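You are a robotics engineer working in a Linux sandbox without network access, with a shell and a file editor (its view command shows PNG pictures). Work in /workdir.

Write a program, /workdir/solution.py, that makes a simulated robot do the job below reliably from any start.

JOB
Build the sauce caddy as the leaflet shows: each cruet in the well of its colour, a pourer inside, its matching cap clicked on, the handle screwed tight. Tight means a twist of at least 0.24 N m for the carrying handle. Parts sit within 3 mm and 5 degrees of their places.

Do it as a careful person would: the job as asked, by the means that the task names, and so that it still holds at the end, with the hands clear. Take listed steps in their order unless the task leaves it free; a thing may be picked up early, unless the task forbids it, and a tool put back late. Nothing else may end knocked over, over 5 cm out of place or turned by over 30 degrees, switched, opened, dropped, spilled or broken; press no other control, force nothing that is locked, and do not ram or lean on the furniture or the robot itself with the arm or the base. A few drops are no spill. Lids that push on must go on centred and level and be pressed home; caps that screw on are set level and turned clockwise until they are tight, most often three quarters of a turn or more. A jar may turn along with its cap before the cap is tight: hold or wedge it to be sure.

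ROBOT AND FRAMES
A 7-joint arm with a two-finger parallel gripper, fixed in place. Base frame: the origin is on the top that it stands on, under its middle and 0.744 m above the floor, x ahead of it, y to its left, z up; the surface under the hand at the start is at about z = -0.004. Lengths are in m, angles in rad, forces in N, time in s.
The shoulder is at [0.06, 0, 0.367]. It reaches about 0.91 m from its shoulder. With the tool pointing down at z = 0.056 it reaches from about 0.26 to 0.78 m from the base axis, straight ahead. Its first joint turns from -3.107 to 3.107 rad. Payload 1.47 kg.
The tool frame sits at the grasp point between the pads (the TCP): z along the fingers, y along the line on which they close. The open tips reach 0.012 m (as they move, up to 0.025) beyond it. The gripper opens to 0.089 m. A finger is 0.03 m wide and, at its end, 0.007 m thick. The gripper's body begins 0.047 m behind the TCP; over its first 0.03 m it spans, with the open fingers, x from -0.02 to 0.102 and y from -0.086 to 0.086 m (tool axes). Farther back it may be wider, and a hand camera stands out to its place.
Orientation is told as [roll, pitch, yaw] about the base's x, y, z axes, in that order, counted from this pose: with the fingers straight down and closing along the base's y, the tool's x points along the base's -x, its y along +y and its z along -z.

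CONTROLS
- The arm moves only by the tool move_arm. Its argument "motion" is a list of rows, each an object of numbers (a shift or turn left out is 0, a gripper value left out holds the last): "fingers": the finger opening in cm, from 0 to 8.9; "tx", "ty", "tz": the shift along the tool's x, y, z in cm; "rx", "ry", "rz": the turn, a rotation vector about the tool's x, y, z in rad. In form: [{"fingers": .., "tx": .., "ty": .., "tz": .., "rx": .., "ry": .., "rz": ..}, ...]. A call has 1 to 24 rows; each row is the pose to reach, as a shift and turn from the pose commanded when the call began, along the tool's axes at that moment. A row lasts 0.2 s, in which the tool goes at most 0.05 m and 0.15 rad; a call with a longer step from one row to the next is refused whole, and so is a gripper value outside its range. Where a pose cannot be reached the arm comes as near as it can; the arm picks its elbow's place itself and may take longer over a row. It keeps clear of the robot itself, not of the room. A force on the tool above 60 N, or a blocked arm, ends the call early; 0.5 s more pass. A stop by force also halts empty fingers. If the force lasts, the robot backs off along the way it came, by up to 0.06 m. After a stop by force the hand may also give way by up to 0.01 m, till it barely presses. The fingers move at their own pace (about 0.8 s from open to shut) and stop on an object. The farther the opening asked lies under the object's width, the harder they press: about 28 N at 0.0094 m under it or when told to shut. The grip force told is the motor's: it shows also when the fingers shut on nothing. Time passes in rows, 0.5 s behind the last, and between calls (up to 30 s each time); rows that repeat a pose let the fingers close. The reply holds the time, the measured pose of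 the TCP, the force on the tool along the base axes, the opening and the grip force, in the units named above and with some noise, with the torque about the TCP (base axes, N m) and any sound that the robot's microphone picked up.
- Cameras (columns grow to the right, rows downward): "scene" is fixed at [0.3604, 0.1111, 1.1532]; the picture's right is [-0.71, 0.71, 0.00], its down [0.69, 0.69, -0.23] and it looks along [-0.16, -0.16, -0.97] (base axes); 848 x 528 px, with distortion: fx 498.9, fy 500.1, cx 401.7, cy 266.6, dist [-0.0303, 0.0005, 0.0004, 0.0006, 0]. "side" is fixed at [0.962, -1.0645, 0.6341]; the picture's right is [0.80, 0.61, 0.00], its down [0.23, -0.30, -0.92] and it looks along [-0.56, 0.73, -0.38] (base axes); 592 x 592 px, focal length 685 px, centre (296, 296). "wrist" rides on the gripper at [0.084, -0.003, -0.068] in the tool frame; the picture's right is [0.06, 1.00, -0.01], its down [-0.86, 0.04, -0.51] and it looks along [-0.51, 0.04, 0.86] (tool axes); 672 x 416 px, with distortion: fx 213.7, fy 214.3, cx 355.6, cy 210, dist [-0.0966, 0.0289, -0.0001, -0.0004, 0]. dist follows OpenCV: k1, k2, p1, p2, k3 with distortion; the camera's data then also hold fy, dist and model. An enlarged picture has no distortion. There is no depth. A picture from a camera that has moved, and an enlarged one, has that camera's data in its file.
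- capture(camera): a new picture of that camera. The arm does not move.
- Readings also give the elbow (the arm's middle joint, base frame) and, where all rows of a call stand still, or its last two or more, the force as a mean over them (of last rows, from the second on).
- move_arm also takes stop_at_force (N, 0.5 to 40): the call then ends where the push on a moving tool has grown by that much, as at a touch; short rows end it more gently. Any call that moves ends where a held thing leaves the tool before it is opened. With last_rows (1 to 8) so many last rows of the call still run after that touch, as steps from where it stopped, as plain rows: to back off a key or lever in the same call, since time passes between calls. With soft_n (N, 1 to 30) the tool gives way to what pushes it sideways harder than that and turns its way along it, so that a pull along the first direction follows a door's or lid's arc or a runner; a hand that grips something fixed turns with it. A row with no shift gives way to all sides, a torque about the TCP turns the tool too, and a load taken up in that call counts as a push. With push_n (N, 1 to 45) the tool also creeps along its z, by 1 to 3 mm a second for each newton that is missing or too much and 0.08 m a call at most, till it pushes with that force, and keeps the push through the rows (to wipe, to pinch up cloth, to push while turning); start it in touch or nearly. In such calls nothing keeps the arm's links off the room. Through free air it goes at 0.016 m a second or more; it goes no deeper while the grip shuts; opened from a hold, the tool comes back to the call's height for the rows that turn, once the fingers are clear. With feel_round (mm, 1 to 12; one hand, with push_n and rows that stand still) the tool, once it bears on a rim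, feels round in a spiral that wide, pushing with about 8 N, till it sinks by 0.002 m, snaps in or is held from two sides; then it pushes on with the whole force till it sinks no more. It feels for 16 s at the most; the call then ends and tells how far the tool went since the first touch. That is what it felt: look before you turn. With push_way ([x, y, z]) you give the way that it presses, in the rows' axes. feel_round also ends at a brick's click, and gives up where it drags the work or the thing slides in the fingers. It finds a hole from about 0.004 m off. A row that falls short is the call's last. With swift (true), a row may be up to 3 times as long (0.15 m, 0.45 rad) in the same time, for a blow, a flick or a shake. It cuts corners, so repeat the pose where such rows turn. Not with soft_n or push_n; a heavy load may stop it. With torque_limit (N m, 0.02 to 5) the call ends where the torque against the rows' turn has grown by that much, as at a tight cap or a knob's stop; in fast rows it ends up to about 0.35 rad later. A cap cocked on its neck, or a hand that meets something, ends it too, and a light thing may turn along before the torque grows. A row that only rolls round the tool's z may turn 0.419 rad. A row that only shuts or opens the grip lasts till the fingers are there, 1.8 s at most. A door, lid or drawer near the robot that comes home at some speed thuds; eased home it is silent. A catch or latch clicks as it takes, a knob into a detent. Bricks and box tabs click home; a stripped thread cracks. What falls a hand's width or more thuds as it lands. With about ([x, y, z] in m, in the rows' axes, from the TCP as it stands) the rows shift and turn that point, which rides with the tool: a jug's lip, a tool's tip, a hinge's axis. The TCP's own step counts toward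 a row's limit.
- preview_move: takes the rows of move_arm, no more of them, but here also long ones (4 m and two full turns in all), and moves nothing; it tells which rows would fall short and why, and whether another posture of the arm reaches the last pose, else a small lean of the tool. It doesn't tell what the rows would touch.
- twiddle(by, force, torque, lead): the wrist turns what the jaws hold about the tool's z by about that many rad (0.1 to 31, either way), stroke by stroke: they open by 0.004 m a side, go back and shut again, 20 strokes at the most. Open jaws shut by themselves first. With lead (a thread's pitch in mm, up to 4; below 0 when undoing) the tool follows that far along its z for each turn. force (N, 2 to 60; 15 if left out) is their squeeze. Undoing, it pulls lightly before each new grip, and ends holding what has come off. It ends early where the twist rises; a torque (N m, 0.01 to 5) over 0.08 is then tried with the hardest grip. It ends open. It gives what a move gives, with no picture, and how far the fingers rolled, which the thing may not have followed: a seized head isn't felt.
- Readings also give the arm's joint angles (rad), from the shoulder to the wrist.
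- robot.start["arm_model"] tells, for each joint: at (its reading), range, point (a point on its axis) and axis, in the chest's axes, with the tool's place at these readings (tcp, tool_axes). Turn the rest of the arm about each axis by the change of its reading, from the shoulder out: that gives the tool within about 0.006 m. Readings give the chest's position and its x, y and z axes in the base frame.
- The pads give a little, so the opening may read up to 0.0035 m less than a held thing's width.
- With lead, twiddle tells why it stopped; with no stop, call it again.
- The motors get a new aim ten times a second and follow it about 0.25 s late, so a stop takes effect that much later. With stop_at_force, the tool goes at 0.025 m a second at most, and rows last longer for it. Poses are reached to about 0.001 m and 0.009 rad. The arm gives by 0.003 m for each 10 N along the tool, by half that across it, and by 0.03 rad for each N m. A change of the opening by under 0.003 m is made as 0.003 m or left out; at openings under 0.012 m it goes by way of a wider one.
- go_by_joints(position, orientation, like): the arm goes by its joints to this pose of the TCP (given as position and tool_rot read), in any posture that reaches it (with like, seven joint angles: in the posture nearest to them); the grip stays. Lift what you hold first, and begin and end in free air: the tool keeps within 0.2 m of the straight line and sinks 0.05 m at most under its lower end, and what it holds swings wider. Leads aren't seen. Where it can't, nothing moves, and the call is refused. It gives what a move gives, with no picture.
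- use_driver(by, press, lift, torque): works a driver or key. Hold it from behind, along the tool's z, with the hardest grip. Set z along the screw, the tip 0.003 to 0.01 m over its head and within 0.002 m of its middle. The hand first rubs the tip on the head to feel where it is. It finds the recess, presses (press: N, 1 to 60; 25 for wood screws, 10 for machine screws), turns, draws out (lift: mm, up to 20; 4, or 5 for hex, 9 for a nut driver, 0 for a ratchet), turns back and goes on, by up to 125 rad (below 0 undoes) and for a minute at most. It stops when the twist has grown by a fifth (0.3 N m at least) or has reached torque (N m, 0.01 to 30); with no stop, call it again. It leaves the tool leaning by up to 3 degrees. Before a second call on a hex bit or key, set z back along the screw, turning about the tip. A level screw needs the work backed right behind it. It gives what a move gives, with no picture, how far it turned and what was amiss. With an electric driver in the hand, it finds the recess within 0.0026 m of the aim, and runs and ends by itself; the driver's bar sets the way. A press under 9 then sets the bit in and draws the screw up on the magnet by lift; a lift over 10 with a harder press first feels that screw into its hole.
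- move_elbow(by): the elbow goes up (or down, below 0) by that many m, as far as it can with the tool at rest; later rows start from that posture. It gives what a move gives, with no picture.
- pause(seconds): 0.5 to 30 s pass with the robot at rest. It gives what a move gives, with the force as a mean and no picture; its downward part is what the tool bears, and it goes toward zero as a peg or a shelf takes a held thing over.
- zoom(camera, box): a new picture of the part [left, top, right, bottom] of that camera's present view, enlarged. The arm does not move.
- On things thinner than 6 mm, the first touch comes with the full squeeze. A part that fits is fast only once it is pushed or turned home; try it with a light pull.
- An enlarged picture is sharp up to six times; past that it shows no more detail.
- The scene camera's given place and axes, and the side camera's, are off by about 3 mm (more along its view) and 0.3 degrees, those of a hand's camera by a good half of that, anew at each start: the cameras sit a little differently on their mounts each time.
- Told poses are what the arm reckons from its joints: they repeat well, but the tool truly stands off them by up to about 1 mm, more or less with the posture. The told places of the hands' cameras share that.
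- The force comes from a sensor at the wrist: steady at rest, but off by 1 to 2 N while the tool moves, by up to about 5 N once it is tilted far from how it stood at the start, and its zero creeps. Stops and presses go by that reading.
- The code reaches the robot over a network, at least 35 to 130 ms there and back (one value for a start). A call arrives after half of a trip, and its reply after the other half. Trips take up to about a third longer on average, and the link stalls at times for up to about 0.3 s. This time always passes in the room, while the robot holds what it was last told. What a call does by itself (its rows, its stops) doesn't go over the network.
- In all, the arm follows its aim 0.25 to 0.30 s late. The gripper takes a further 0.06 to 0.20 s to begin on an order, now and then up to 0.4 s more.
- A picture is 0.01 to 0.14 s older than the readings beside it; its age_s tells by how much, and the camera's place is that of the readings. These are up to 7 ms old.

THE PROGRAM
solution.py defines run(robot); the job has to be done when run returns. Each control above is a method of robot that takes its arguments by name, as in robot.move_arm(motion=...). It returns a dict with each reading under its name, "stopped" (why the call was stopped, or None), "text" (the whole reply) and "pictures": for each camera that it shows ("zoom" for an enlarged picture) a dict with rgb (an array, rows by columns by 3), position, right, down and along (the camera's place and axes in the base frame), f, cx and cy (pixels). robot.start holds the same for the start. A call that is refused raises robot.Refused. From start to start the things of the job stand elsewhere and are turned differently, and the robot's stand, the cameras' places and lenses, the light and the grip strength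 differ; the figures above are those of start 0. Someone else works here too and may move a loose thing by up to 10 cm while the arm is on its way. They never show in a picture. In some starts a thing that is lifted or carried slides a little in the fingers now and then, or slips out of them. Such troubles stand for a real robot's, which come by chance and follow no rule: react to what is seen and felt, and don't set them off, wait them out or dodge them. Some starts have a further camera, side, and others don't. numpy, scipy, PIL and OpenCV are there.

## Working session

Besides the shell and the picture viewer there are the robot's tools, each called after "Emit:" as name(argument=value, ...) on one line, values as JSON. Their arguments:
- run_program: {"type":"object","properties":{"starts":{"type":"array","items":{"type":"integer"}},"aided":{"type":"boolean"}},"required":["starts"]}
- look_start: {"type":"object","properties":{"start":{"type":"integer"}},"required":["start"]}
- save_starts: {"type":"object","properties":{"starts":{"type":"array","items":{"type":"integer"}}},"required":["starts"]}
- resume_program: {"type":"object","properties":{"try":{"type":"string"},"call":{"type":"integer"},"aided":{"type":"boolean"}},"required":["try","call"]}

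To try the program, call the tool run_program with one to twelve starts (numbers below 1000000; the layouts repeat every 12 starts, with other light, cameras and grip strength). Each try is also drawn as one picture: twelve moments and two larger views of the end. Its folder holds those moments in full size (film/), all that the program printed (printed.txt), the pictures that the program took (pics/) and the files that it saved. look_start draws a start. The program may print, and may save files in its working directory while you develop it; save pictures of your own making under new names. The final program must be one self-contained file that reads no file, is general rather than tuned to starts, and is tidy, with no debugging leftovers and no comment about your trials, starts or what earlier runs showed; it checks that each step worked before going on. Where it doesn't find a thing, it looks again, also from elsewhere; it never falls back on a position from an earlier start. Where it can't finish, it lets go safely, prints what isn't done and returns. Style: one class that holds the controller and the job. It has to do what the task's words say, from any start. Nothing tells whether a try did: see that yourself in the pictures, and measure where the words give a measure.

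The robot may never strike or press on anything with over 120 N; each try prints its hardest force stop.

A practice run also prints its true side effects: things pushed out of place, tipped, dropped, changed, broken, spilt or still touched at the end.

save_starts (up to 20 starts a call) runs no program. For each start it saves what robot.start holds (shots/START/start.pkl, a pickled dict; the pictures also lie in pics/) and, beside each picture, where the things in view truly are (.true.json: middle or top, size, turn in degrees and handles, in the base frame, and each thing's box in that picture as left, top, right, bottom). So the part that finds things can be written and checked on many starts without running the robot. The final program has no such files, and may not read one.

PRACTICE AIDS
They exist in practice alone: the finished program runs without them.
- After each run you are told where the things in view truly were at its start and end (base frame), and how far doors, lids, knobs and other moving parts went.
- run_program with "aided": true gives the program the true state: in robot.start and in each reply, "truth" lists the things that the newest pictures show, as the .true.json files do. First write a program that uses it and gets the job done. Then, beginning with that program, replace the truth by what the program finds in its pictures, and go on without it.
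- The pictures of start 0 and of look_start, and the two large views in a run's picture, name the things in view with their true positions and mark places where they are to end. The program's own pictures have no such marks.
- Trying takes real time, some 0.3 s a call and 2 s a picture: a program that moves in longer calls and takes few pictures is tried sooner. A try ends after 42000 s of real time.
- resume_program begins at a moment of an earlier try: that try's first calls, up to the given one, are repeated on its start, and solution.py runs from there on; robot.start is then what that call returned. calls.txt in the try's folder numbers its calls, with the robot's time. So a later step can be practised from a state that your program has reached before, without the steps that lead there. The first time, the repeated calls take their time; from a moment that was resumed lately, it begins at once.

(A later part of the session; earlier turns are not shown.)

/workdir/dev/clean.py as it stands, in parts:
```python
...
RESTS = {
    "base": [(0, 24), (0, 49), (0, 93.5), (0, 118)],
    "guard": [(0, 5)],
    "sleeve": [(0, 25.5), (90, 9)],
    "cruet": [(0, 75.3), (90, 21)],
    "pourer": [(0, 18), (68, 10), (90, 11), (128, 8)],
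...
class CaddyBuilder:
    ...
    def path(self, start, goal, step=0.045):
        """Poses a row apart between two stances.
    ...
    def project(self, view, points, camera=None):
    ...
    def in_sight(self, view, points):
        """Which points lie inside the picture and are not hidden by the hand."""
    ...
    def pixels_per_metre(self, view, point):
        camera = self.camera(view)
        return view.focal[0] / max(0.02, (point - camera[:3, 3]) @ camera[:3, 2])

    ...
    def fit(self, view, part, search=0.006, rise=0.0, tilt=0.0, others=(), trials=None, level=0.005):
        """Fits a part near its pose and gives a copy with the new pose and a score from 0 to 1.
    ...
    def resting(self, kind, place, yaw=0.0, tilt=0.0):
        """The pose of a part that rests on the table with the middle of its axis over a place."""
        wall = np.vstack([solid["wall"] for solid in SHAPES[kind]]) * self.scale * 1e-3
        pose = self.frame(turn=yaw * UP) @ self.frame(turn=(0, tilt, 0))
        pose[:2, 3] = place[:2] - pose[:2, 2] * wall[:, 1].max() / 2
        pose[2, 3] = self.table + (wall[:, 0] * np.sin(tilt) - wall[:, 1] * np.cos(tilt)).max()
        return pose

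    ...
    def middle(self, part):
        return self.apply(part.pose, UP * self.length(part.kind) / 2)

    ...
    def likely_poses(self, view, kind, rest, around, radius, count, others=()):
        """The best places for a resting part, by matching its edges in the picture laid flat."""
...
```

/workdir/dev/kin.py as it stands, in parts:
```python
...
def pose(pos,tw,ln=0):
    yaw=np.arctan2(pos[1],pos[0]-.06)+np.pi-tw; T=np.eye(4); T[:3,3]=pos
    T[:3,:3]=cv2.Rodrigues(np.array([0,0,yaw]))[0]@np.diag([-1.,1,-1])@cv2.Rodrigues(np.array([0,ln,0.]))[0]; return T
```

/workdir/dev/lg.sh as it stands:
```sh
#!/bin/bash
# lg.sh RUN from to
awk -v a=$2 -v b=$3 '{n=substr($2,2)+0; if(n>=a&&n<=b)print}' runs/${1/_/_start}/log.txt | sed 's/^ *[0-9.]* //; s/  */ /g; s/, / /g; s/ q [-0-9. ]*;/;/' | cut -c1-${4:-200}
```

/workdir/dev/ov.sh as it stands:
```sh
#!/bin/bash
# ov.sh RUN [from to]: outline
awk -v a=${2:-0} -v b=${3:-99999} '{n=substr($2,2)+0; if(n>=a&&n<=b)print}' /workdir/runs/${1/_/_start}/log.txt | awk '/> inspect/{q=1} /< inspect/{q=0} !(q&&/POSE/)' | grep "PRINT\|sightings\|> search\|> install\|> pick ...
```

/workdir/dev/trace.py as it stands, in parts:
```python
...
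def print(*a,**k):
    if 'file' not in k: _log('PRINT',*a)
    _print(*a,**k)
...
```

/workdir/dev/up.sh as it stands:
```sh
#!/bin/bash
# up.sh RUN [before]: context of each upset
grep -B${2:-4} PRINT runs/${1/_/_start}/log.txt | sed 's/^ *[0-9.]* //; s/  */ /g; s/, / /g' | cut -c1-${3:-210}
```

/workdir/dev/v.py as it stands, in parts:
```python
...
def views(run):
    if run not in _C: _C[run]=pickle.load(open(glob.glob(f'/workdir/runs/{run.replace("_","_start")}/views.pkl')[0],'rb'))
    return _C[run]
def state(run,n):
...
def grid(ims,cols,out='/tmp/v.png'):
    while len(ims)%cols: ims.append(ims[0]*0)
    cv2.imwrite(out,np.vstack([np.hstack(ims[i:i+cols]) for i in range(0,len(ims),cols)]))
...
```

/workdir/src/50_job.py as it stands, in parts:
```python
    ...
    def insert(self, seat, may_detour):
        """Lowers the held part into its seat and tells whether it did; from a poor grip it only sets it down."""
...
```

Emit:
run_program(starts=[7201,7203,7204,7205,7206,7207,7208,7209,7210,7211])

```text
start 7201: the program ran to its end; ended at 246 s after 104 calls; force stops 0; side effects: none; picture: runs/027_start7201/film.png
truly, at the start (base frame, m): round caddy base middle [0.363, 0.091, 0.032], turned -50.0 degrees; steel sleeve middle [0.495, -0.138, 0.007], turned -134.0 degrees; five-ring guard middle [0.621, -0.059, 0.001], turned -60.0 degrees; white cruet middle [0.321, 0.263, 0.034], turned 177.0 degrees; pourer middle [0.56, 0.109, 0.008], turned -112.0 degrees; black cruet middle [0.245, 0.322, 0.034], turned -141.0 degrees; pourer middle [0.389, -0.217, 0.008], turned 71.0 degrees; yellow cruet middle [0.041, 0.329, 0.034], turned -116.0 degrees; pourer middle [0.162, 0.481, 0.008], turned 76.0 degrees; red cruet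 middle [0.248, -0.118, 0.034], turned 139.0 degrees; pourer middle [0.128, 0.388, 0.008], turned 47.0 degrees; green cruet middle [0.234, 0.189, 0.034], turned -74.0 degrees; pourer middle [0.385, 0.261, 0.008], turned -135.0 degrees; carrying handle middle [0.523, -0.346, 0.01], turned 122.0 degrees; white cruet cap middle [0.456, 0.208, 0.01], turned 5.0 degrees; black cruet cap middle [0.32, -0.1, 0.01], turned -34.0 degrees
truly, at the end (base frame, m): round caddy base middle [0.363, 0.091, 0.032], turned -50.0 degrees; steel sleeve middle [0.495, -0.138, 0.007], turned -134.0 degrees; five-ring guard middle [0.621, -0.059, 0.001], turned -60.0 degrees; white cruet middle [0.321, 0.263, 0.034], turned 177.0 degrees; pourer middle [0.56, 0.109, 0.008], turned -112.0 degrees; black cruet middle [0.245, 0.322, 0.034], turned -141.0 degrees; pourer middle [0.389, -0.217, 0.008], turned 71.0 degrees; yellow cruet middle [0.041, 0.329, 0.034], turned -116.0 degrees; pourer middle [0.162, 0.481, 0.008], turned 76.0 degrees; red cruet middle [0.248, -0.118, 0.034], turned 139.0 degrees; pourer middle [0.128, 0.388, 0.008], turned 47.0 degrees; green cruet middle [0.234, 0.189, 0.034], turned -74.0 degrees; pourer middle [0.385, 0.261, 0.008], turned -135.0 degrees; carrying handle middle [0.523, -0.346, 0.01], turned 122.0 degrees; white cruet cap middle [0.456, 0.208, 0.01], turned 5.0 degrees; black cruet cap middle [0.32, -0.1, 0.01], turned -34.0 degrees
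Stopped: the handle was not found. Not done: the sleeve, green cruet, red cruet, yellow cruet, black cruet, white cruet, the guard, the handle, green pourer, red pourer, yellow pourer, black pourer, white pourer, green cap, red cap, yellow cap, black cap, white cap

start 7203: the program ran to its end; ended at 1034 s after 731 calls; force stops 0; side effects: none; picture: runs/027_start7203/film.png
truly, at the start (base frame, m): round caddy base middle [0.279, -0.288, 0.039], turned -84.0 degrees; steel sleeve middle [0.37, -0.455, 0.013], turned 180.0 degrees; five-ring guard middle [0.325, -0.575, 0.008], turned -18.0 degrees; white cruet middle [0.277, 0.015, 0.04], turned -112.0 degrees; pourer middle [0.097, -0.485, 0.015], turned -22.0 degrees; black cruet middle [0.223, -0.105, 0.04], turned -93.0 degrees; pourer middle [0.149, -0.682, 0.015], turned 55.0 degrees; yellow cruet middle [0.397, -0.189, 0.04], turned -25.0 degrees; pourer middle [0.144, -0.377, 0.015], turned -78.0 degrees; red cruet middle [0.153, -0.166, 0.04], turned 153.0 degrees; pourer middle [0.299, -0.069, 0.015], turned -109.0 degrees; green cruet middle [0.443, -0.07, 0.04], turned 15.0 degrees; pourer middle [0.116, -0.255, 0.015], turned 156.0 degrees; carrying handle middle [0.405, -0.358, 0.016], turned -114.0 degrees; white cruet cap middle [0.297, 0.123, 0.017], turned 179.0 degrees; black cruet cap middle [0.141, -0.564, 0.017], turned 141.0 degrees
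truly, at the end (base frame, m): round caddy base middle [0.279, -0.288, 0.039], turned -84.0 degrees; steel sleeve middle [0.279, -0.288, 0.032], turned -144.0 degrees; five-ring guard middle [0.282, -0.293, 0.055], turned -156.0 degrees; white cruet middle [0.341, -0.282, 0.059], turned -92.0 degrees; pourer middle [0.293, -0.227, 0.105], turned 42.0 degrees; black cruet middle [0.293, -0.227, 0.059], turned -9.0 degrees; pourer middle [0.341, -0.282, 0.105], turned 55.0 degrees; yellow cruet middle [0.226, -0.257, 0.059], turned -19.0 degrees; pourer middle [0.305, -0.345, 0.105], turned -53.0 degrees; red cruet middle [0.233, -0.33, 0.059], turned 74.0 degrees; pourer middle [0.226, -0.257, 0.105], turned 81.0 degrees; green cruet middle [0.305, -0.345, 0.059], turned -158.0 degrees; pourer middle [0.234, -0.33, 0.105], turned 125.0 degrees; carrying handle middle [0.279, -0.288, 0.111], turned 108.0 degrees; white cruet cap middle [0.341, -0.282, 0.109], turned 85.0 degrees; black cruet cap middle [0.293, -0.227, 0.109], turned -113.0 degrees
The caddy is built.

start 7204: the program ran to its end; ended at 1022 s after 722 calls; force stops 0; side effects: none; picture: runs/027_start7204/film.png
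truly, at the start (base frame, m): round caddy base middle [0.302, -0.292, 0.03], turned -99.0 degrees; steel sleeve middle [0.089, -0.513, 0.005], turned -5.0 degrees; five-ring guard middle [0.397, -0.591, 0.0], turned 6.0 degrees; white cruet middle [0.251, -0.433, 0.031], turned 65.0 degrees; pourer middle [0.207, -0.558, 0.006], turned -147.0 degrees; black cruet middle [0.275, -0.018, 0.031], turned 98.0 degrees; pourer middle [0.155, -0.204, 0.006], turned 141.0 degrees; yellow cruet middle [0.339, 0.081, 0.031], turned -119.0 degrees; pourer middle [0.413, 0.066, 0.006], turned -86.0 degrees; red cruet middle [0.349, -0.131, 0.031], turned 174.0 degrees; pourer middle [0.371, -0.475, 0.006], turned -15.0 degrees; green cruet middle [0.184, -0.056, 0.031], turned -116.0 degrees; pourer middle [0.144, -0.452, 0.006], turned 26.0 degrees; carrying handle middle [-0.028, -0.569, 0.008], turned 156.0 degrees; white cruet cap middle [0.107, -0.366, 0.008], turned -113.0 degrees; black cruet cap middle [0.423, -0.064, 0.008], turned -51.0 degrees
truly, at the end (base frame, m): round caddy base middle [0.303, -0.292, 0.03], turned -99.0 degrees; steel sleeve middle [0.303, -0.293, 0.023], turned 39.0 degrees; five-ring guard middle [0.305, -0.288, 0.045], turned -27.0 degrees; white cruet middle [0.362, -0.302, 0.049], turned 26.0 degrees; pourer middle [0.331, -0.239, 0.093], turned -54.0 degrees; black cruet middle [0.33, -0.24, 0.049], turned -75.0 degrees; pourer middle [0.312, -0.352, 0.093], turned 160.0 degrees; yellow cruet middle [0.261, -0.25, 0.049], turned -110.0 degrees; pourer middle [0.362, -0.302, 0.093], turned -55.0 degrees; red cruet middle [0.249, -0.319, 0.049], turned 139.0 degrees; pourer middle [0.248, -0.319, 0.093], turned -113.0 degrees;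 green cruet middle [0.312, -0.353, 0.049], turned -154.0 degrees; pourer middle [0.261, -0.249, 0.093], turned -77.0 degrees; carrying handle middle [0.303, -0.292, 0.1], turned 54.0 degrees; white cruet cap middle [0.362, -0.302, 0.098], turned 2.0 degrees; black cruet cap middle [0.33, -0.24, 0.098], turned 54.0 degrees
Trying again: the hand did not get where it was sent.
The caddy is built.

start 7205: the program ran to its end; ended at 1030 s after 694 calls; force stops 0; side effects: none; picture: runs/027_start7205/film.png
truly, at the start (base frame, m): round caddy base middle [0.29, -0.291, 0.027], turned -87.0 degrees; steel sleeve middle [0.153, -0.375, 0.004], turned 67.0 degrees; five-ring guard middle [0.321, -0.539, -0.001], turned -124.0 degrees; white cruet middle [0.155, -0.292, 0.028], turned -148.0 degrees; pourer middle [0.186, -0.508, 0.005], turned -75.0 degrees; black cruet middle [0.363, 0.145, 0.028], turned 145.0 degrees; pourer middle [0.375, 0.006, 0.005], turned 158.0 degrees; yellow cruet middle [0.426, -0.031, 0.028], turned -126.0 degrees; pourer middle [0.526, 0.124, 0.005], turned -167.0 degrees; red cruet middle [0.378, -0.147, 0.028], turned -89.0 degrees; pourer middle [0.044, -0.472, 0.005], turned 178.0 degrees; green cruet middle [0.516, -0.015, 0.028], turned 5.0 degrees; pourer middle [0.124, -0.514, 0.005], turned -95.0 degrees; carrying handle middle [0.248, -0.417, 0.006], turned 178.0 degrees; white cruet cap middle [0.054, -0.163, 0.007], turned 28.0 degrees; black cruet cap middle [0.427, -0.31, 0.007], turned 23.0 degrees
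truly, at the end (base frame, m): round caddy base middle [0.29, -0.291, 0.027], turned -87.0 degrees; steel sleeve middle [0.291, -0.291, 0.021], turned 76.0 degrees; five-ring guard middle [0.296, -0.291, 0.041], turned -86.0 degrees; white cruet middle [0.346, -0.29, 0.045], turned -87.0 degrees; pourer middle [0.311, -0.344, 0.086], turned -102.0 degrees; black cruet middle [0.304, -0.238, 0.045], turned 92.0 degrees; pourer middle [0.304, -0.239, 0.086], turned -111.0 degrees; yellow cruet middle [0.244, -0.262, 0.045], turned -115.0 degrees; pourer middle [0.346, -0.29, 0.086], turned -63.0 degrees; red cruet middle [0.247, -0.327, 0.045], turned -141.0 degrees; pourer middle [0.244, -0.261, 0.086], turned 15.0 degrees; green cruet middle [0.311, -0.344, 0.045], turned 141.0 degrees; pourer middle [0.247, -0.327, 0.086], turned 82.0 degrees; carrying handle middle [0.29, -0.291, 0.092], turned -70.0 degrees; white cruet cap middle [0.346, -0.29, 0.089], turned 92.0 degrees; black cruet cap middle [0.304, -0.238, 0.089], turned -24.0 degrees
The caddy is built.

start 7206: the program ran to its end; ended at 865 s after 509 calls; force stops 0; side effects: none; picture: runs/027_start7206/film.png
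truly, at the start (base frame, m): round caddy base middle [0.305, -0.252, 0.03], turned -104.0 degrees; steel sleeve middle [0.39, -0.388, 0.006], turned -179.0 degrees; five-ring guard middle [0.391, -0.528, 0.001], turned 27.0 degrees; white cruet middle [0.32, -0.074, 0.032], turned -45.0 degrees; pourer middle [0.138, -0.23, 0.007], turned -56.0 degrees; black cruet middle [0.404, 0.182, 0.032], turned 98.0 degrees; pourer middle [0.459, -0.279, 0.007], turned -100.0 degrees; yellow cruet middle [0.321, -0.005, 0.032], turned 96.0 degrees; pourer middle [0.234, 0.126, 0.007], turned 84.0 degrees; red cruet middle [0.426, -0.192, 0.032], turned -161.0 degrees; pourer middle [0.086, -0.466, 0.007], turned 122.0 degrees; green cruet middle [0.391, 0.009, 0.032], turned -80.0 degrees; pourer middle [0.328, -0.389, 0.007], turned 110.0 degrees; carrying handle middle [0.039, -0.583, 0.009], turned 105.0 degrees; white cruet cap middle [0.454, -0.021, 0.009], turned 98.0 degrees; black cruet cap middle [0.433, -0.406, 0.009], turned -65.0 degrees
truly, at the end (base frame, m): round caddy base middle [0.306, -0.252, 0.03], turned -104.0 degrees; steel sleeve middle [0.306, -0.251, 0.024], turned -120.0 degrees; five-ring guard middle [0.301, -0.254, 0.046], turned 113.0 degrees; white cruet middle [0.364, -0.267, 0.05], turned -140.0 degrees; pourer middle [0.138, -0.23, 0.007], turned -56.0 degrees; black cruet middle [0.337, -0.2, 0.05], turned -149.0 degrees; pourer middle [0.459, -0.279, 0.007], turned -100.0 degrees; yellow cruet middle [0.268, -0.207, 0.05], turned 53.0 degrees; pourer middle [0.234, 0.126, 0.007], turned 84.0 degrees; red cruet middle [0.251, -0.274, 0.05], turned -48.0 degrees; pourer middle [0.086, -0.466, 0.007], turned 122.0 degrees; green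 cruet middle [0.31, -0.312, 0.05], turned -167.0 degrees; pourer middle [0.328, -0.389, 0.007], turned 110.0 degrees; carrying handle middle [0.228, -0.441, 0.023], turned -45.0 degrees; white cruet cap middle [0.454, -0.021, 0.009], turned 98.0 degrees; black cruet cap middle [0.433, -0.406, 0.009], turned -65.0 degrees
Trying again: the cruet slipped out of the fingers.
Trying again: the handle slipped out of the fingers.
Stopped: the handle was not found. Not done: the handle, green pourer, red pourer, yellow pourer, black pourer, white pourer, green cap, red cap, yellow cap, black cap, white cap

start 7207: the program ran to its end; ended at 959 s after 625 calls; force stops 0; side effects: none; picture: runs/027_start7207/film.png
truly, at the start (base frame, m): round caddy base middle [0.296, -0.285, 0.034], turned -104.0 degrees; steel sleeve middle [0.419, -0.133, 0.01], turned 139.0 degrees; five-ring guard middle [0.39, -0.565, 0.005], turned -89.0 degrees; white cruet middle [0.423, -0.351, 0.035], turned 112.0 degrees; pourer middle [0.21, -0.488, 0.011], turned -75.0 degrees; black cruet middle [0.102, -0.235, 0.035], turned -6.0 degrees; pourer middle [0.168, -0.305, 0.011], turned -140.0 degrees; yellow cruet middle [0.367, 0.143, 0.035], turned -112.0 degrees; pourer middle [0.252, -0.165, 0.011], turned -12.0 degrees; red cruet middle [0.4, 0.017, 0.035], turned -118.0 degrees; pourer middle [0.277, -0.111, 0.011], turned -25.0 degrees; green cruet middle [0.203, -0.037, 0.035], turned -51.0 degrees; pourer middle [0.13, -0.484, 0.011], turned -57.0 degrees; carrying handle middle [0.052, -0.433, 0.013], turned 172.0 degrees; white cruet cap middle [0.134, -0.587, 0.013], turned 4.0 degrees; black cruet cap middle [0.255, -0.529, 0.013], turned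 105.0 degrees
truly, at the end (base frame, m): round caddy base middle [0.296, -0.286, 0.034], turned -104.0 degrees; steel sleeve middle [0.296, -0.286, 0.028], turned -134.0 degrees; five-ring guard middle [0.302, -0.287, 0.049], turned -105.0 degrees; white cruet middle [0.352, -0.3, 0.053], turned 153.0 degrees; pourer middle [0.328, -0.235, 0.096], turned -180.0 degrees; black cruet middle [0.328, -0.235, 0.053], turned 93.0 degrees; pourer middle [0.242, -0.308, 0.096], turned -128.0 degrees; yellow cruet middle [0.26, -0.241, 0.053], turned 44.0 degrees; pourer middle [0.301, -0.344, 0.096], turned -177.0 degrees; red cruet middle [0.242, -0.308, 0.053], turned 128.0 degrees; pourer middle [0.26, -0.241, 0.096], turned -176.0 degrees; green cruet middle [0.301, -0.344, 0.053], turned -100.0 degrees; pourer middle [0.352, -0.3, 0.096], turned -34.0 degrees; carrying handle middle [0.296, -0.286, 0.102], turned 37.0 degrees; white cruet cap middle [0.352, -0.3, 0.1], turned 33.0 degrees; black cruet cap middle [0.328, -0.235, 0.1], turned 165.0 degrees
The caddy is built.

start 7208: the program ran to its end; ended at 1076 s after 625 calls; force stops 0; side effects: none; picture: runs/027_start7208/film.png
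truly, at the start (base frame, m): round caddy base middle [0.261, -0.309, 0.025], turned 111.0 degrees; steel sleeve middle [0.502, -0.052, 0.002], turned 81.0 degrees; five-ring guard middle [0.376, -0.554, -0.002], turned -99.0 degrees; white cruet middle [0.403, -0.115, 0.026], turned -167.0 degrees; pourer middle [0.045, -0.588, 0.004], turned 43.0 degrees; black cruet middle [0.347, -0.117, 0.026], turned 119.0 degrees; pourer middle [0.233, -0.599, 0.004], turned -43.0 degrees; yellow cruet middle [0.242, -0.064, 0.026], turned -107.0 degrees; pourer middle [0.27, 0.015, 0.004], turned 81.0 degrees; red cruet middle [0.082, -0.201, 0.026], turned 26.0 degrees; pourer middle [0.376, 0.033, 0.004], turned 33.0 degrees; green cruet middle [0.342, -0.031, 0.026], turned -49.0 degrees; pourer middle [0.096, -0.262, 0.004], turned -128.0 degrees; carrying handle middle [0.017, -0.485, 0.005], turned -42.0 degrees; white cruet cap middle [0.076, -0.383, 0.006], turned -147.0 degrees; black cruet cap middle [0.116, -0.641, 0.006], turned -7.0 degrees
truly, at the end (base frame, m): round caddy base middle [0.261, -0.309, 0.025], turned 111.0 degrees; steel sleeve middle [0.26, -0.309, 0.019], turned -71.0 degrees; five-ring guard middle [0.266, -0.31, 0.039], turned -106.0 degrees; white cruet middle [0.211, -0.329, 0.043], turned 78.0 degrees; pourer middle [0.264, -0.365, 0.083], turned -61.0 degrees; black cruet middle [0.263, -0.364, 0.043], turned 166.0 degrees; pourer middle [0.291, -0.262, 0.083], turned 38.0 degrees; yellow cruet middle [0.314, -0.324, 0.043], turned -166.0 degrees; pourer middle [0.314, -0.324, 0.083], turned 61.0 degrees; red cruet middle [0.291, -0.263, 0.043], turned 138.0 degrees; pourer middle [0.375, -0.029, 0.001], turned -73.0 degrees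; green cruet middle [0.228, -0.266, 0.043], turned -93.0 degrees; pourer middle [0.228, -0.266, 0.083], turned -102.0 degrees; carrying handle middle [0.261, -0.309, 0.089], turned 21.0 degrees; white cruet cap middle [0.076, -0.383, 0.006], turned -147.0 degrees; black cruet cap middle [0.116, -0.641, 0.006], turned -7.0 degrees
Trying again: the pourer slipped out of the fingers.
Stopped: there is no room to set the pourer down. Not done: white pourer, green cap, red cap, yellow cap, black cap, white cap

start 7209: the program ran to its end; ended at 1184 s after 814 calls; force stops 0; side effects: none; picture: runs/027_start7209/film.png
truly, at the start (base frame, m): round caddy base middle [0.31, 0.123, 0.038], turned -32.0 degrees; steel sleeve middle [0.158, 0.064, 0.012], turned 101.0 degrees; five-ring guard middle [0.534, -0.042, 0.007], turned -32.0 degrees; white cruet middle [0.27, 0.349, 0.039], turned -29.0 degrees; pourer middle [0.497, -0.255, 0.014], turned 154.0 degrees; black cruet middle [0.178, 0.16, 0.039], turned 105.0 degrees; pourer middle [-0.044, 0.376, 0.014], turned -70.0 degrees; yellow cruet middle [0.17, 0.38, 0.039], turned -46.0 degrees; pourer middle [0.4, -0.171, 0.014], turned -14.0 degrees; red cruet middle [0.214, -0.171, 0.039], turned 69.0 degrees; pourer middle [0.161, 0.433, 0.014], turned 152.0 degrees; green cruet middle [0.157, 0.266, 0.039], turned -118.0 degrees; pourer middle [0.437, 0.204, 0.014], turned -41.0 degrees; carrying handle middle [0.23, -0.055, 0.016], turned -31.0 degrees; white cruet cap middle [0.493, -0.172, 0.016], turned -72.0 degrees; black cruet cap middle [0.211, 0.232, 0.016], turned -75.0 degrees
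truly, at the end (base frame, m): round caddy base middle [0.311, 0.124, 0.038], turned -32.0 degrees; steel sleeve middle [0.31, 0.123, 0.031], turned 113.0 degrees; five-ring guard middle [0.317, 0.123, 0.054], turned -104.0 degrees; white cruet middle [0.344, 0.176, 0.058], turned -65.0 degrees; pourer middle [0.27, 0.171, 0.103], turned 172.0 degrees; black cruet middle [0.27, 0.171, 0.058], turned -166.0 degrees; yellow cruet middle [0.254, 0.1, 0.058], turned 63.0 degrees; pourer middle [0.316, 0.062, 0.103], turned -85.0 degrees; red cruet middle [0.316, 0.062, 0.058], turned -33.0 degrees; green cruet middle [0.371, 0.109, 0.058], turned 105.0 degrees; pourer middle [0.371, 0.11, 0.103], turned 53.0 degrees; carrying handle middle [0.311, 0.124, 0.11], turned -149.0 degrees; white cruet cap middle [0.344, 0.176, 0.107], turned -64.0 degrees; black cruet cap middle [0.27, 0.171, 0.107], turned 130.0 degrees; yellow cruet cap middle [0.254, 0.1, 0.107], turned -100.0 degrees; red cruet cap middle [0.316, 0.062, 0.107], turned -58.0 degrees
The caddy is built.

start 7210: the program ran to its end; ended at 1062 s after 741 calls; force stops 0; side effects: none; picture: runs/027_start7210/film.png
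truly, at the start (base frame, m): round caddy base middle [0.33, -0.128, 0.031], turned -9.0 degrees; steel sleeve middle [0.174, -0.241, 0.008], turned -11.0 degrees; five-ring guard middle [0.368, -0.403, 0.004], turned -99.0 degrees; white cruet middle [0.439, 0.134, 0.032], turned -22.0 degrees; pourer middle [0.175, -0.415, 0.01], turned 64.0 degrees; black cruet middle [0.33, 0.005, 0.032], turned -115.0 degrees; pourer middle [0.252, -0.006, 0.01], turned -55.0 degrees; yellow cruet middle [0.164, 0.113, 0.032], turned -11.0 degrees; pourer middle [0.283, -0.271, 0.01], turned 163.0 degrees; red cruet middle [0.403, 0.28, 0.032], turned -15.0 degrees; pourer middle [0.229, -0.433, 0.01], turned 14.0 degrees; green cruet middle [0.304, 0.069, 0.032], turned -84.0 degrees; pourer middle [0.146, -0.164, 0.01], turned -103.0 degrees; carrying handle middle [0.196, -0.32, 0.011], turned 41.0 degrees; white cruet cap middle [0.405, -0.021, 0.012], turned 91.0 degrees; black cruet cap middle [0.107, -0.349, 0.012], turned -118.0 degrees
truly, at the end (base frame, m): round caddy base middle [0.33, -0.128, 0.031], turned -9.0 degrees; steel sleeve middle [0.33, -0.128, 0.025], turned 29.0 degrees; five-ring guard middle [0.326, -0.126, 0.045], turned 64.0 degrees; white cruet middle [0.339, -0.074, 0.049], turned -106.0 degrees; pourer middle [0.339, -0.075, 0.089], turned 145.0 degrees; black cruet middle [0.282, -0.104, 0.049], turned 116.0 degrees; pourer middle [0.384, -0.119, 0.089], turned -32.0 degrees; yellow cruet middle [0.292, -0.167, 0.049], turned 162.0 degrees; pourer middle [0.355, -0.176, 0.089], turned -178.0 degrees; red cruet middle [0.355, -0.176, 0.049], turned -121.0 degrees; pourer middle [0.282, -0.103, 0.089], turned 7.0 degrees; green cruet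 middle [0.384, -0.119, 0.049], turned 173.0 degrees; pourer middle [0.292, -0.167, 0.089], turned -156.0 degrees; carrying handle middle [0.33, -0.128, 0.095], turned 174.0 degrees; white cruet cap middle [0.339, -0.074, 0.093], turned 114.0 degrees; black cruet cap middle [0.282, -0.104, 0.093], turned -121.0 degrees
Trying again: the cruet is not where it was.
The caddy is built.

start 7211: the program ran to its end; ended at 1333 s after 918 calls; force stops 0; side effects: none; picture: runs/027_start7211/film.png
truly, at the start (base frame, m): round caddy base middle [0.422, 0.032, 0.026], turned -60.0 degrees; steel sleeve middle [0.463, -0.155, 0.004], turned -23.0 degrees; five-ring guard middle [0.634, -0.071, -0.001], turned -43.0 degrees; white cruet middle [0.368, 0.213, 0.027], turned -11.0 degrees; pourer middle [0.404, -0.152, 0.005], turned 106.0 degrees; black cruet middle [0.095, 0.273, 0.027], turned 61.0 degrees; pourer middle [0.429, -0.285, 0.005], turned 12.0 degrees; yellow cruet middle [0.203, 0.04, 0.027], turned -118.0 degrees; pourer middle [0.626, -0.267, 0.005], turned -47.0 degrees; red cruet middle [0.258, -0.093, 0.027], turned -46.0 degrees; pourer middle [0.227, 0.287, 0.005], turned -65.0 degrees; green cruet middle [0.274, 0.172, 0.027], turned -74.0 degrees; pourer middle [0.251, 0.226, 0.005], turned 23.0 degrees; carrying handle middle [0.372, -0.373, 0.007], turned -30.0 degrees; white cruet cap middle [0.539, -0.205, 0.007], turned -77.0 degrees; black cruet cap middle [0.31, -0.276, 0.007], turned -9.0 degrees
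truly, at the end (base frame, m): round caddy base middle [0.422, 0.031, 0.026], turned -60.0 degrees; steel sleeve middle [0.422, 0.031, 0.02], turned 61.0 degrees; five-ring guard middle [0.426, 0.033, 0.04], turned -60.0 degrees; white cruet middle [0.467, 0.057, 0.044], turned 134.0 degrees; pourer middle [0.462, -0.005, 0.083], turned 125.0 degrees; black cruet middle [0.41, 0.084, 0.044], turned 85.0 degrees; pourer middle [0.367, 0.036, 0.083], turned 52.0 degrees; yellow cruet middle [0.368, 0.036, 0.044], turned 6.0 degrees; pourer middle [0.467, 0.057, 0.083], turned -30.0 degrees; red cruet middle [0.4, -0.018, 0.044], turned -161.0 degrees; pourer middle [0.41, 0.084, 0.083], turned -175.0 degrees; green cruet middle [0.462, -0.005, 0.044], turned 129.0 degrees; carrying handle middle [0.422, 0.031, 0.089], turned 69.0 degrees; white cruet cap middle [0.467, 0.057, 0.087], turned -180.0 degrees; black cruet cap middle [0.41, 0.084, 0.087], turned 159.0 degrees; yellow cruet cap middle [0.368, 0.036, 0.087], turned 159.0 degrees
Trying again: the cruet slipped out of the fingers.
Trying again: the handle is not where it was.
The caddy is built.
```

```bash
cd /workdir; dev/ov.sh 027_7201 0 200 200 | grep -v POSE; python3 - <<'E'
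import sys; sys.path.insert(0,'dev')
from v import *
run='027_7201'; ims=[]
for n in range(len(views(run))):
    b,v=state(run,n)
    if not b.parts: continue
    p=np.array([.523,-.346,.01])
    if b.in_sight(v,p[None])[0]:
        F=max((b.fit(v,SimpleNamespace(kind='handle',pose=b.resting('handle',p,y,np.radians(87.5))),.015) for y in np.arange(0,6.28,.1)),key=lambda f:f.score*f.shown)
        u=b.project(v,p).astype(int); print(n,u,'ppm %.0f'%b.pixels_per_metre(v,p),'%.2f %.2f'%(F.score,F.shown),F.pose[:2,2],b.middle(F),v.grain)
        im=cv2.copyMakeBorder(v.rgb[:,:,::-1],80,80,80,80,0)[u[1]:u[1]+160,u[0]:u[0]+160]; ims.append(cv2.resize(im,None,fx=1.6,fy=1.6))
grid(ims,5)
E
```

```text
#54 sightings sleeve 0.77/303[492 -139] 0.43/59[-7 341] 0.41/47[852 470] 0.40/48[816 493] 0.40/120[166 479] 0.37/240[561 104] 0.37/248[382 261] 0.37/364[302 302]
#54 sightings cruet 0.77/775[320 262] 0.67/503[248 -116] 0.67/126[41 331] 0.65/397[235 191] 0.56/563[244 323]
#54 sightings guard 0.87/1116[616 -65] 0.47/3409[358 94] 0.42/3420[366 78] 0.40/2507[524 -114] 0.40/1156[659 27] 0.38/3449[364 105]
#54 sightings handle 
#54 sightings pourer 0.79/475[388 -217] 0.71/196[128 389] 0.68/391[387 261] 0.67/192[164 481] 0.66/367[560 107] 0.35/427[228 333] 0.34/552[253 316] 0.33/562[317 259]
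#54 sightings cap 0.86/262[312 -231] 0.79/366[457 207] 0.76/432[313 371] 0.70/163[584 -188] 0.66/428[315 -101] 0.39/397[333 254] 0.39/463[313 260]
#54 > search handle/None@[362.7 90.9 -7.9]
#71 sightings handle 
#89 sightings handle 0.41/369[521 -345]t87y-61
#103 sightings handle 
#103 PRINT Stopped: the handle was not found. Not done: the sleeve green cruet red cruet yellow cruet black cruet white cruet the guard the handle green pourer red pourer yellow pourer black pourer wh
#104 END real 601 cpu 155 MB 504
13 [327 324] ppm 1047 0.55 1.00 [ 0.52  -0.853] [ 0.52  -0.348  0.009] 52.179840087890625
35 [327 357] ppm 1058 0.52 1.00 [ 0.523 -0.851] [ 0.52  -0.346  0.009] 51.96823501586914
36 [360 308] ppm 1044 0.40 1.00 [ 0.464 -0.885] [ 0.522 -0.345  0.009] 59.63719940185547
39 [275 359] ppm 1041 0.39 1.00 [ 0.489 -0.871] [ 0.516 -0.347  0.009] 58.963035583496094
44 [364 285] ppm 1075 0.52 1.00 [ 0.523 -0.851] [ 0.521 -0.349  0.009] 49.93046569824219
```

View /tmp/v.png

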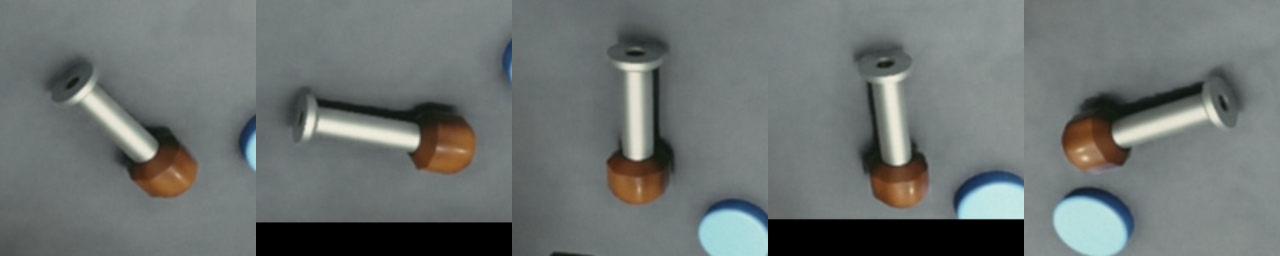

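```bash
cd /workdir; python3 - <<'E'
import sys; sys.path.insert(0,'dev')
from v import *
run='027_7201'
for n in (13,35,36,39,44):
    b,v=state(run,n); p=np.array([.521,-.347,.01])
    for k,P in enumerate(b.likely_poses(v,'handle',RESTS['handle'][0],b.base.pose[:3,3],.7,12)):
        h=SimpleNamespace(kind='handle',pose=P)
        if np.linalg.norm(b.middle(h)-p)<.04: print(n,k,(b.middle(h)-p)[:2]*1e3,np.degrees(np.arctan2(P[1,2],P[0,2])).round(),['%.2f'%b.fit(v,h,s).score for s in (.002,.006,.012)])
E
dev/ov.sh 027_7206 285 600 170 | grep -v "POSE" | head -30; dev/up.sh 027_7206 3 150 | sed -n 6,9p
```

```text
13 1 [ 1.69  -2.174] -62.0 ['0.33', '0.33', '0.48']
13 5 [-8.31  19.826] 120.0 ['0.27', '0.27', '0.27']
35 0 [-0.123 -0.09 ] -62.0 ['0.42', '0.42', '0.42']
35 3 [-13.123  21.91 ] 120.0 ['0.21', '0.23', '0.23']
36 0 [0.419 4.91 ] -62.0 ['0.40', '0.41', '0.40']
36 2 [-8.581 21.91 ] 120.0 ['0.30', '0.32', '0.31']
39 0 [-2.852 -1.445] -56.0 ['0.37', '0.37', '0.37']
39 1 [-17.852  19.555] 120.0 ['0.26', '0.26', '0.26']
39 6 [14.148 -1.445] 103.0 ['0.20', '0.20', '0.21']
39 11 [-10.852 -12.445] 138.0 ['0.18', '0.18', '0.18']
44 0 [-2.123 -1.09 ] -56.0 ['0.52', '0.52', '0.52']
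44 3 [-22.123  20.91 ] 120.0 ['0.22', '0.22', '0.22']
44 9 [15.877  3.91 ] 120.0 ['0.19', '0.19', '0.25']
#292 > install cruet black
#292 > pick cruet/black@[401.6 181.3 -7.7] P[0.059 0.0 0.018 0.0 3.142]
#323 > install cruet white
#323 > pick cruet/white@[319.7 -74.9 -7.7] P[0.018 -0.056 0.018 0.935 3.142]
#347 > install guard None
#347 > pick guard/None@[394.1 -529.2 -7.7] P[0.0 0.0 0.045 0.0 3.142]
#372 > install handle None
#372 > pick handle/None@[33.6 -536.2 6.6] ax[0.21 -0.98 0.04] P[0.0 0.0 0.061 0.0 3.142]
#386 > set_down P[0.0 0.0 0.061 0.0 3.142]
#389 PRINT Trying again: the handle slipped out of the fingers.
#390 > search handle/None@[79.2 -346.1 -7.7]
#399 sightings handle 0.40/335[230 -446]t87y161
#414 sightings handle 
#414 < inspect False
#428 sightings handle 0.44/516[230 -445]t87y162
#442 sightings handle 0.48/58[79 24]t87y-177 0.44/894[192 -438]t180y-23 0.40/77[80 -5]t87y-176 0.37/414[244 -741] 0.36/501[242 -736]t180y-125
#456 sightings handle 
#456 < inspect False
#469 sightings handle 0.41/129[309 -869]t87y-2 0.34/188[181 -864]t87y86
#490 sightings handle 0.49/57[532 -383]t87y116 0.34/209[533 -157]t87y119
#508 sightings handle 
#508 < inspect False
#508 PRINT Stopped: the handle was not found. Not done: the handle green pourer red pourer yellow pourer black pourer white pourer green cap red cap yellow cap black cap 
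#509 END real 1220 cpu 297 MB 497
#387 POSE P[0.113 -0.356 0.021 -0.981 0.199] cost 7.0801 7.0801
#388 . m3 P[0.046 -0.607 0.141 -0.286 0.199] g34.4 F [-0.3 -0.4 -1.0] Mz 0.02 q -1.6 0.6 -0.0 1.9 0.2 0.5 -0.4 ; 
#389 . m18 P[0.11 -0.361 0.142 -0.972 -0.0] g22.9 F [-0.3 -0.4 -0.2] Mz 0.01 q -1.5 0.0 0.1 2.6 -0.0 0.5 -1.0 ; STOP heard: thud thud | stopped in row
#389 PRINT Trying again: the handle slipped out of the fingers.
```

```bash
cd /workdir; dev/ov.sh 027_7208 480 700 150 | head -40; python3 -c "
import cv2
a=cv2.imread('runs/027_start7206/film.png'); cv2.imwrite('/tmp/v.png',a[600:])"
```

```text
#488 sightings pourer 0.35/380[487 -78]t90y-90 0.34/315[527 -77]t68y-92 0.31/266[504 -78]t90y-91 0.30/308[434 -157]t90y163 0.28/318[485 -94]t90y96 0.2
#509 sightings pourer 0.26/1117[496 -70]t68y129
#509 < inspect False
#524 sightings pourer 0.49/57[696 -100]t90y-91 0.42/199[351 228]t128y-91 0.41/300[134 73]t128y0 0.40/72[659 -346]t68y-142 0.39/247[501 -202]t127y-79 0
#538 sightings pourer 0.36/1168[475 -178]t68y-4 0.35/1033[507 -169]t89y174 0.33/888[487 -184]t128y-94 0.29/1102[475 -192]t68y1 0.22/849[505 -228]t127y
#538 < inspect False
#553 sightings pourer 0.52/55[750 -103]t89y-93 0.46/70[757 -119]t90y92 0.45/178[357 229]t127y-90 0.44/177[358 241]t128y-84 0.42/78[617 -552]t90y-175 0
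#568 sightings pourer 0.35/1021[436 -156]t89y176 0.35/847[437 -157] 0.28/1136[436 -156]t68y177
#568 < inspect True
#568 > pick pourer/None@[445.9 -157.9 8.2] ax[-0.77 0.14 -0.62] P[-0.044 0.032 0.079 -0.299 3.142]
#569 POSE P[0.434 -0.165 0.02 1.34 -0.4] cost 36.3363 36.3363
#579 POSE None cost inf None
#579 > set_down P[-0.044 0.032 0.079 -0.299 3.142]
#580 POSE P[0.369 -0.025 0.023 -0.15 0.0] cost 15.6047 15.6047
#609 sightings pourer 0.34/1061[382 -30]t90y-125 0.33/1109[382 -30]t67y-100 0.31/878[383 -26]t128y-178
#609 < inspect True
#609 > pick pourer/None@[387.7 -21.4 8.2] ax[-0.46 -0.64 -0.62] P[-0.044 0.032 0.079 -0.299 3.142]
#610 POSE P[0.379 -0.033 0.017 -1.054 0.0] cost 26.0573 26.0573
#621 POSE None cost inf None
#621 > set_down P[-0.044 0.032 0.079 -0.299 3.142]
#621 POSE None cost inf None
#622 > set_down
#622 POSE None cost inf None
#624 PRINT Stopped: there is no room to set the pourer down. Not done: white pourer green cap red cap yellow cap black cap white cap
#625 END real 1414 cpu 328 MB 488
```

View /tmp/v.png

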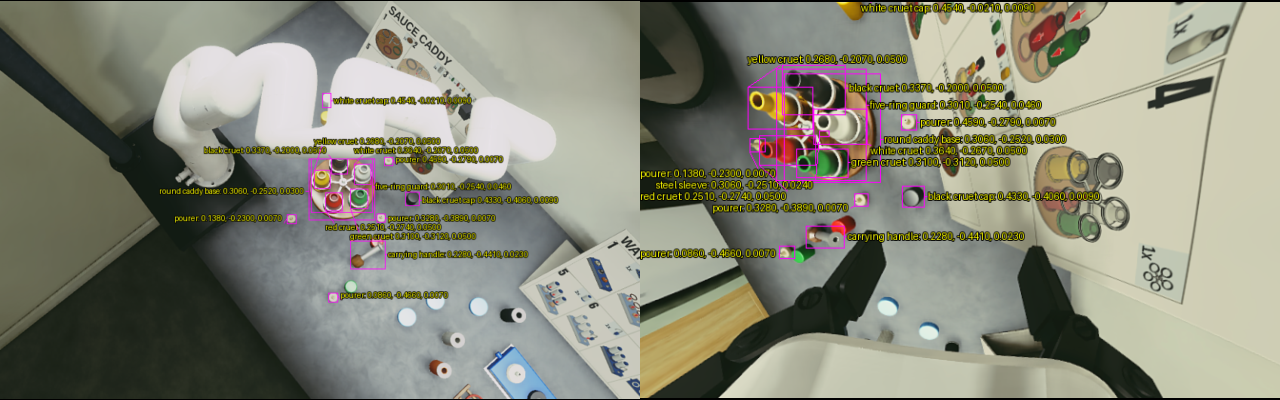

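```bash
cd /workdir; dev/ov.sh 027_7208 415 487 190 | grep -v "POSE\|inspect"; dev/lg.sh 027_7208 574 590 140 | grep -v "go_by"; dev/lg.sh 027_7208 612 622 140 | grep -v go_by
```

```text
#429 > install pourer black
#429 > pick pourer/None@[43.3 -587.9 -10.7] P[-0.044 -0.032 0.079 0.299 3.142]
#457 > install pourer white
#457 > pick pourer/None@[378.8 29.3 -10.7] P[-0.044 0.032 0.079 -0.299 3.142]
#476 PRINT Trying again: the pourer slipped out of the fingers.
#477 > search pourer/None@[343.4 -35.6 -10.7]
#574 confirm view151 pourer 0.66 shown 1.00 d [0.1 0.4 0.1] yaw -0.002
#575 . m3 {'stop_at_force': 6} P[0.434 -0.163 0.021 1.359 -0.401] g45.3 F [0.5 -0.4 0.9] Mz 0.06; 
#576 . m1 P[0.434 -0.164 0.021 1.363 -0.402] g23.7 F [0.6 -0.4 1.3] Mz 0.06; 
#577 . m3 P[0.434 -0.164 0.041 1.364 -0.402] g23.7 F [0.5 -0.3 0.8] Mz 0.07; 
#578 . m2 P[0.43 -0.18 0.078 1.325 -0.402] g23.7 F [0.5 -0.3 1.1] Mz 0.05; 
#579 fit view152 pourer 0.31 shown 0.88 d [-0.3 0.8 0.6] rot [0.0 0.014 0.077]
#579 fit view152 pourer 0.29 shown 0.87 d [0.0 0.3 1.1] rot [-0.003 -0.003 0.029]
#579 > insert P[-0.044 0.032 0.079 -0.299 3.142] True
#579 POSE None cost inf None
#579 > set_down P[-0.044 0.032 0.079 -0.299 3.142]
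#580 POSE P[0.369 -0.025 0.023 -0.15 0.0] cost 15.6047 15.6047
#581 . m19 P[0.399 -0.098 0.08 0.56 0.007] g23.7 F [0.3 0.1 1.1] Mz 0.02; 
#582 . m13 P[0.369 -0.025 0.083 -0.144 -0.0] g23.7 F [0.1 0.0 1.2] Mz 0.02; 
#584 fit view153 pourer 0.33 shown 0.88 d [-0.1 -0.5 1.6] rot [-0.009 -0.002 0.021]
#584 fit view153 pourer 0.32 shown 0.87 d [0.2 -0.4 2.0] rot [-0.007 0.028 0.024]
#585 . m3 {'stop_at_force': 6} P[0.369 -0.025 0.038 -0.15 -0.0] g23.7 F [0.1 0.1 1.3] Mz 0.02; 
#586 . m12 {'stop_at_force': 4} P[0.368 -0.025 0.023 -0.149 -0.002] g23.7 F [0.3 0.2 1.3] Mz 0.03; STOP stopped in row 10: the force
#587 . m1 P[0.368 -0.025 0.023 -0.149 -0.002] g48.1 F [0.1 -0.1 1.2] Mz 0.02; 
#588 . m4 P[0.368 -0.025 0.083 -0.15 -0.004] g48.1 F [0.2 0.0 1.2] Mz 0.02; 
#588 > inspect pourer/None@[363.4 -12.3 0.0] ax[0.35 -0.94 0.0] [0.3682 -0.0251 0.0]
#589 POSE P[0.368 -0.025 0.103 -2.4 0.0] cost 1.1492 1.1492
#590 . m2 P[0.368 -0.024 0.12 -0.148 0.004] g48.3 F [0.0 -0.1 1.4] Mz 0.03; 
#612 . m12 P[0.374 -0.029 0.12 0.513 0.007] g39.1 F [0.2 0.2 1.2] Mz 0.02; 
#613 . m13 P[0.379 -0.033 0.119 -1.057 -0.003] g39.1 F [0.1 0.2 1.4] Mz 0.02; 
#614 confirm view158 pourer 0.75 shown 1.00 d [0.1 0.2 0.6] yaw 0.000
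#615 . m4 {'stop_at_force': 6} P[0.379 -0.033 0.053 -1.048 0.021] g39.1 F [0.4 0.0 1.5] Mz 0.03; 
#616 confirm view159 pourer 0.82 shown 1.00 d [-0.1 -0.1 0.2] yaw 0.008
#617 . m4 {'stop_at_force': 6} P[0.38 -0.034 0.018 -1.066 0.03] g39.1 F [0.6 -0.2 1.9] Mz 0.03; 
#618 . m1 P[0.379 -0.033 0.018 -1.065 0.03] g21.6 F [0.2 0.1 1.4] Mz 0.02; 
#619 . m3 P[0.38 -0.033 0.037 -1.065 0.03] g21.6 F [0.2 0.0 1.3] Mz 0.02; 
#620 . m3 P[0.378 -0.034 0.077 -1.067 0.028] g21.6 F [0.2 0.0 1.3] Mz 0.02; 
#621 fit view160 pourer 0.79 shown 0.85 d [0.1 -0.2 -0.1] rot [0.034 -0.03 0.02]
#621 fit view160 pourer 0.83 shown 0.87 d [-0.1 -0.6 -0.0] rot [0.061 -0.042 0.01]
#621 > insert P[-0.044 0.032 0.079 -0.299 3.142] True
#621 POSE None cost inf None
#621 > set_down P[-0.044 0.032 0.079 -0.299 3.142]
#621 POSE None cost inf None
#621 > give_up
#621 > back_off
#622 . m4 P[0.38 -0.034 0.148 -1.07 0.03] g21.6 F [0.4 0.0 1.4] Mz 0.02; 
#622 > set_down
#622 POSE None cost inf None
```

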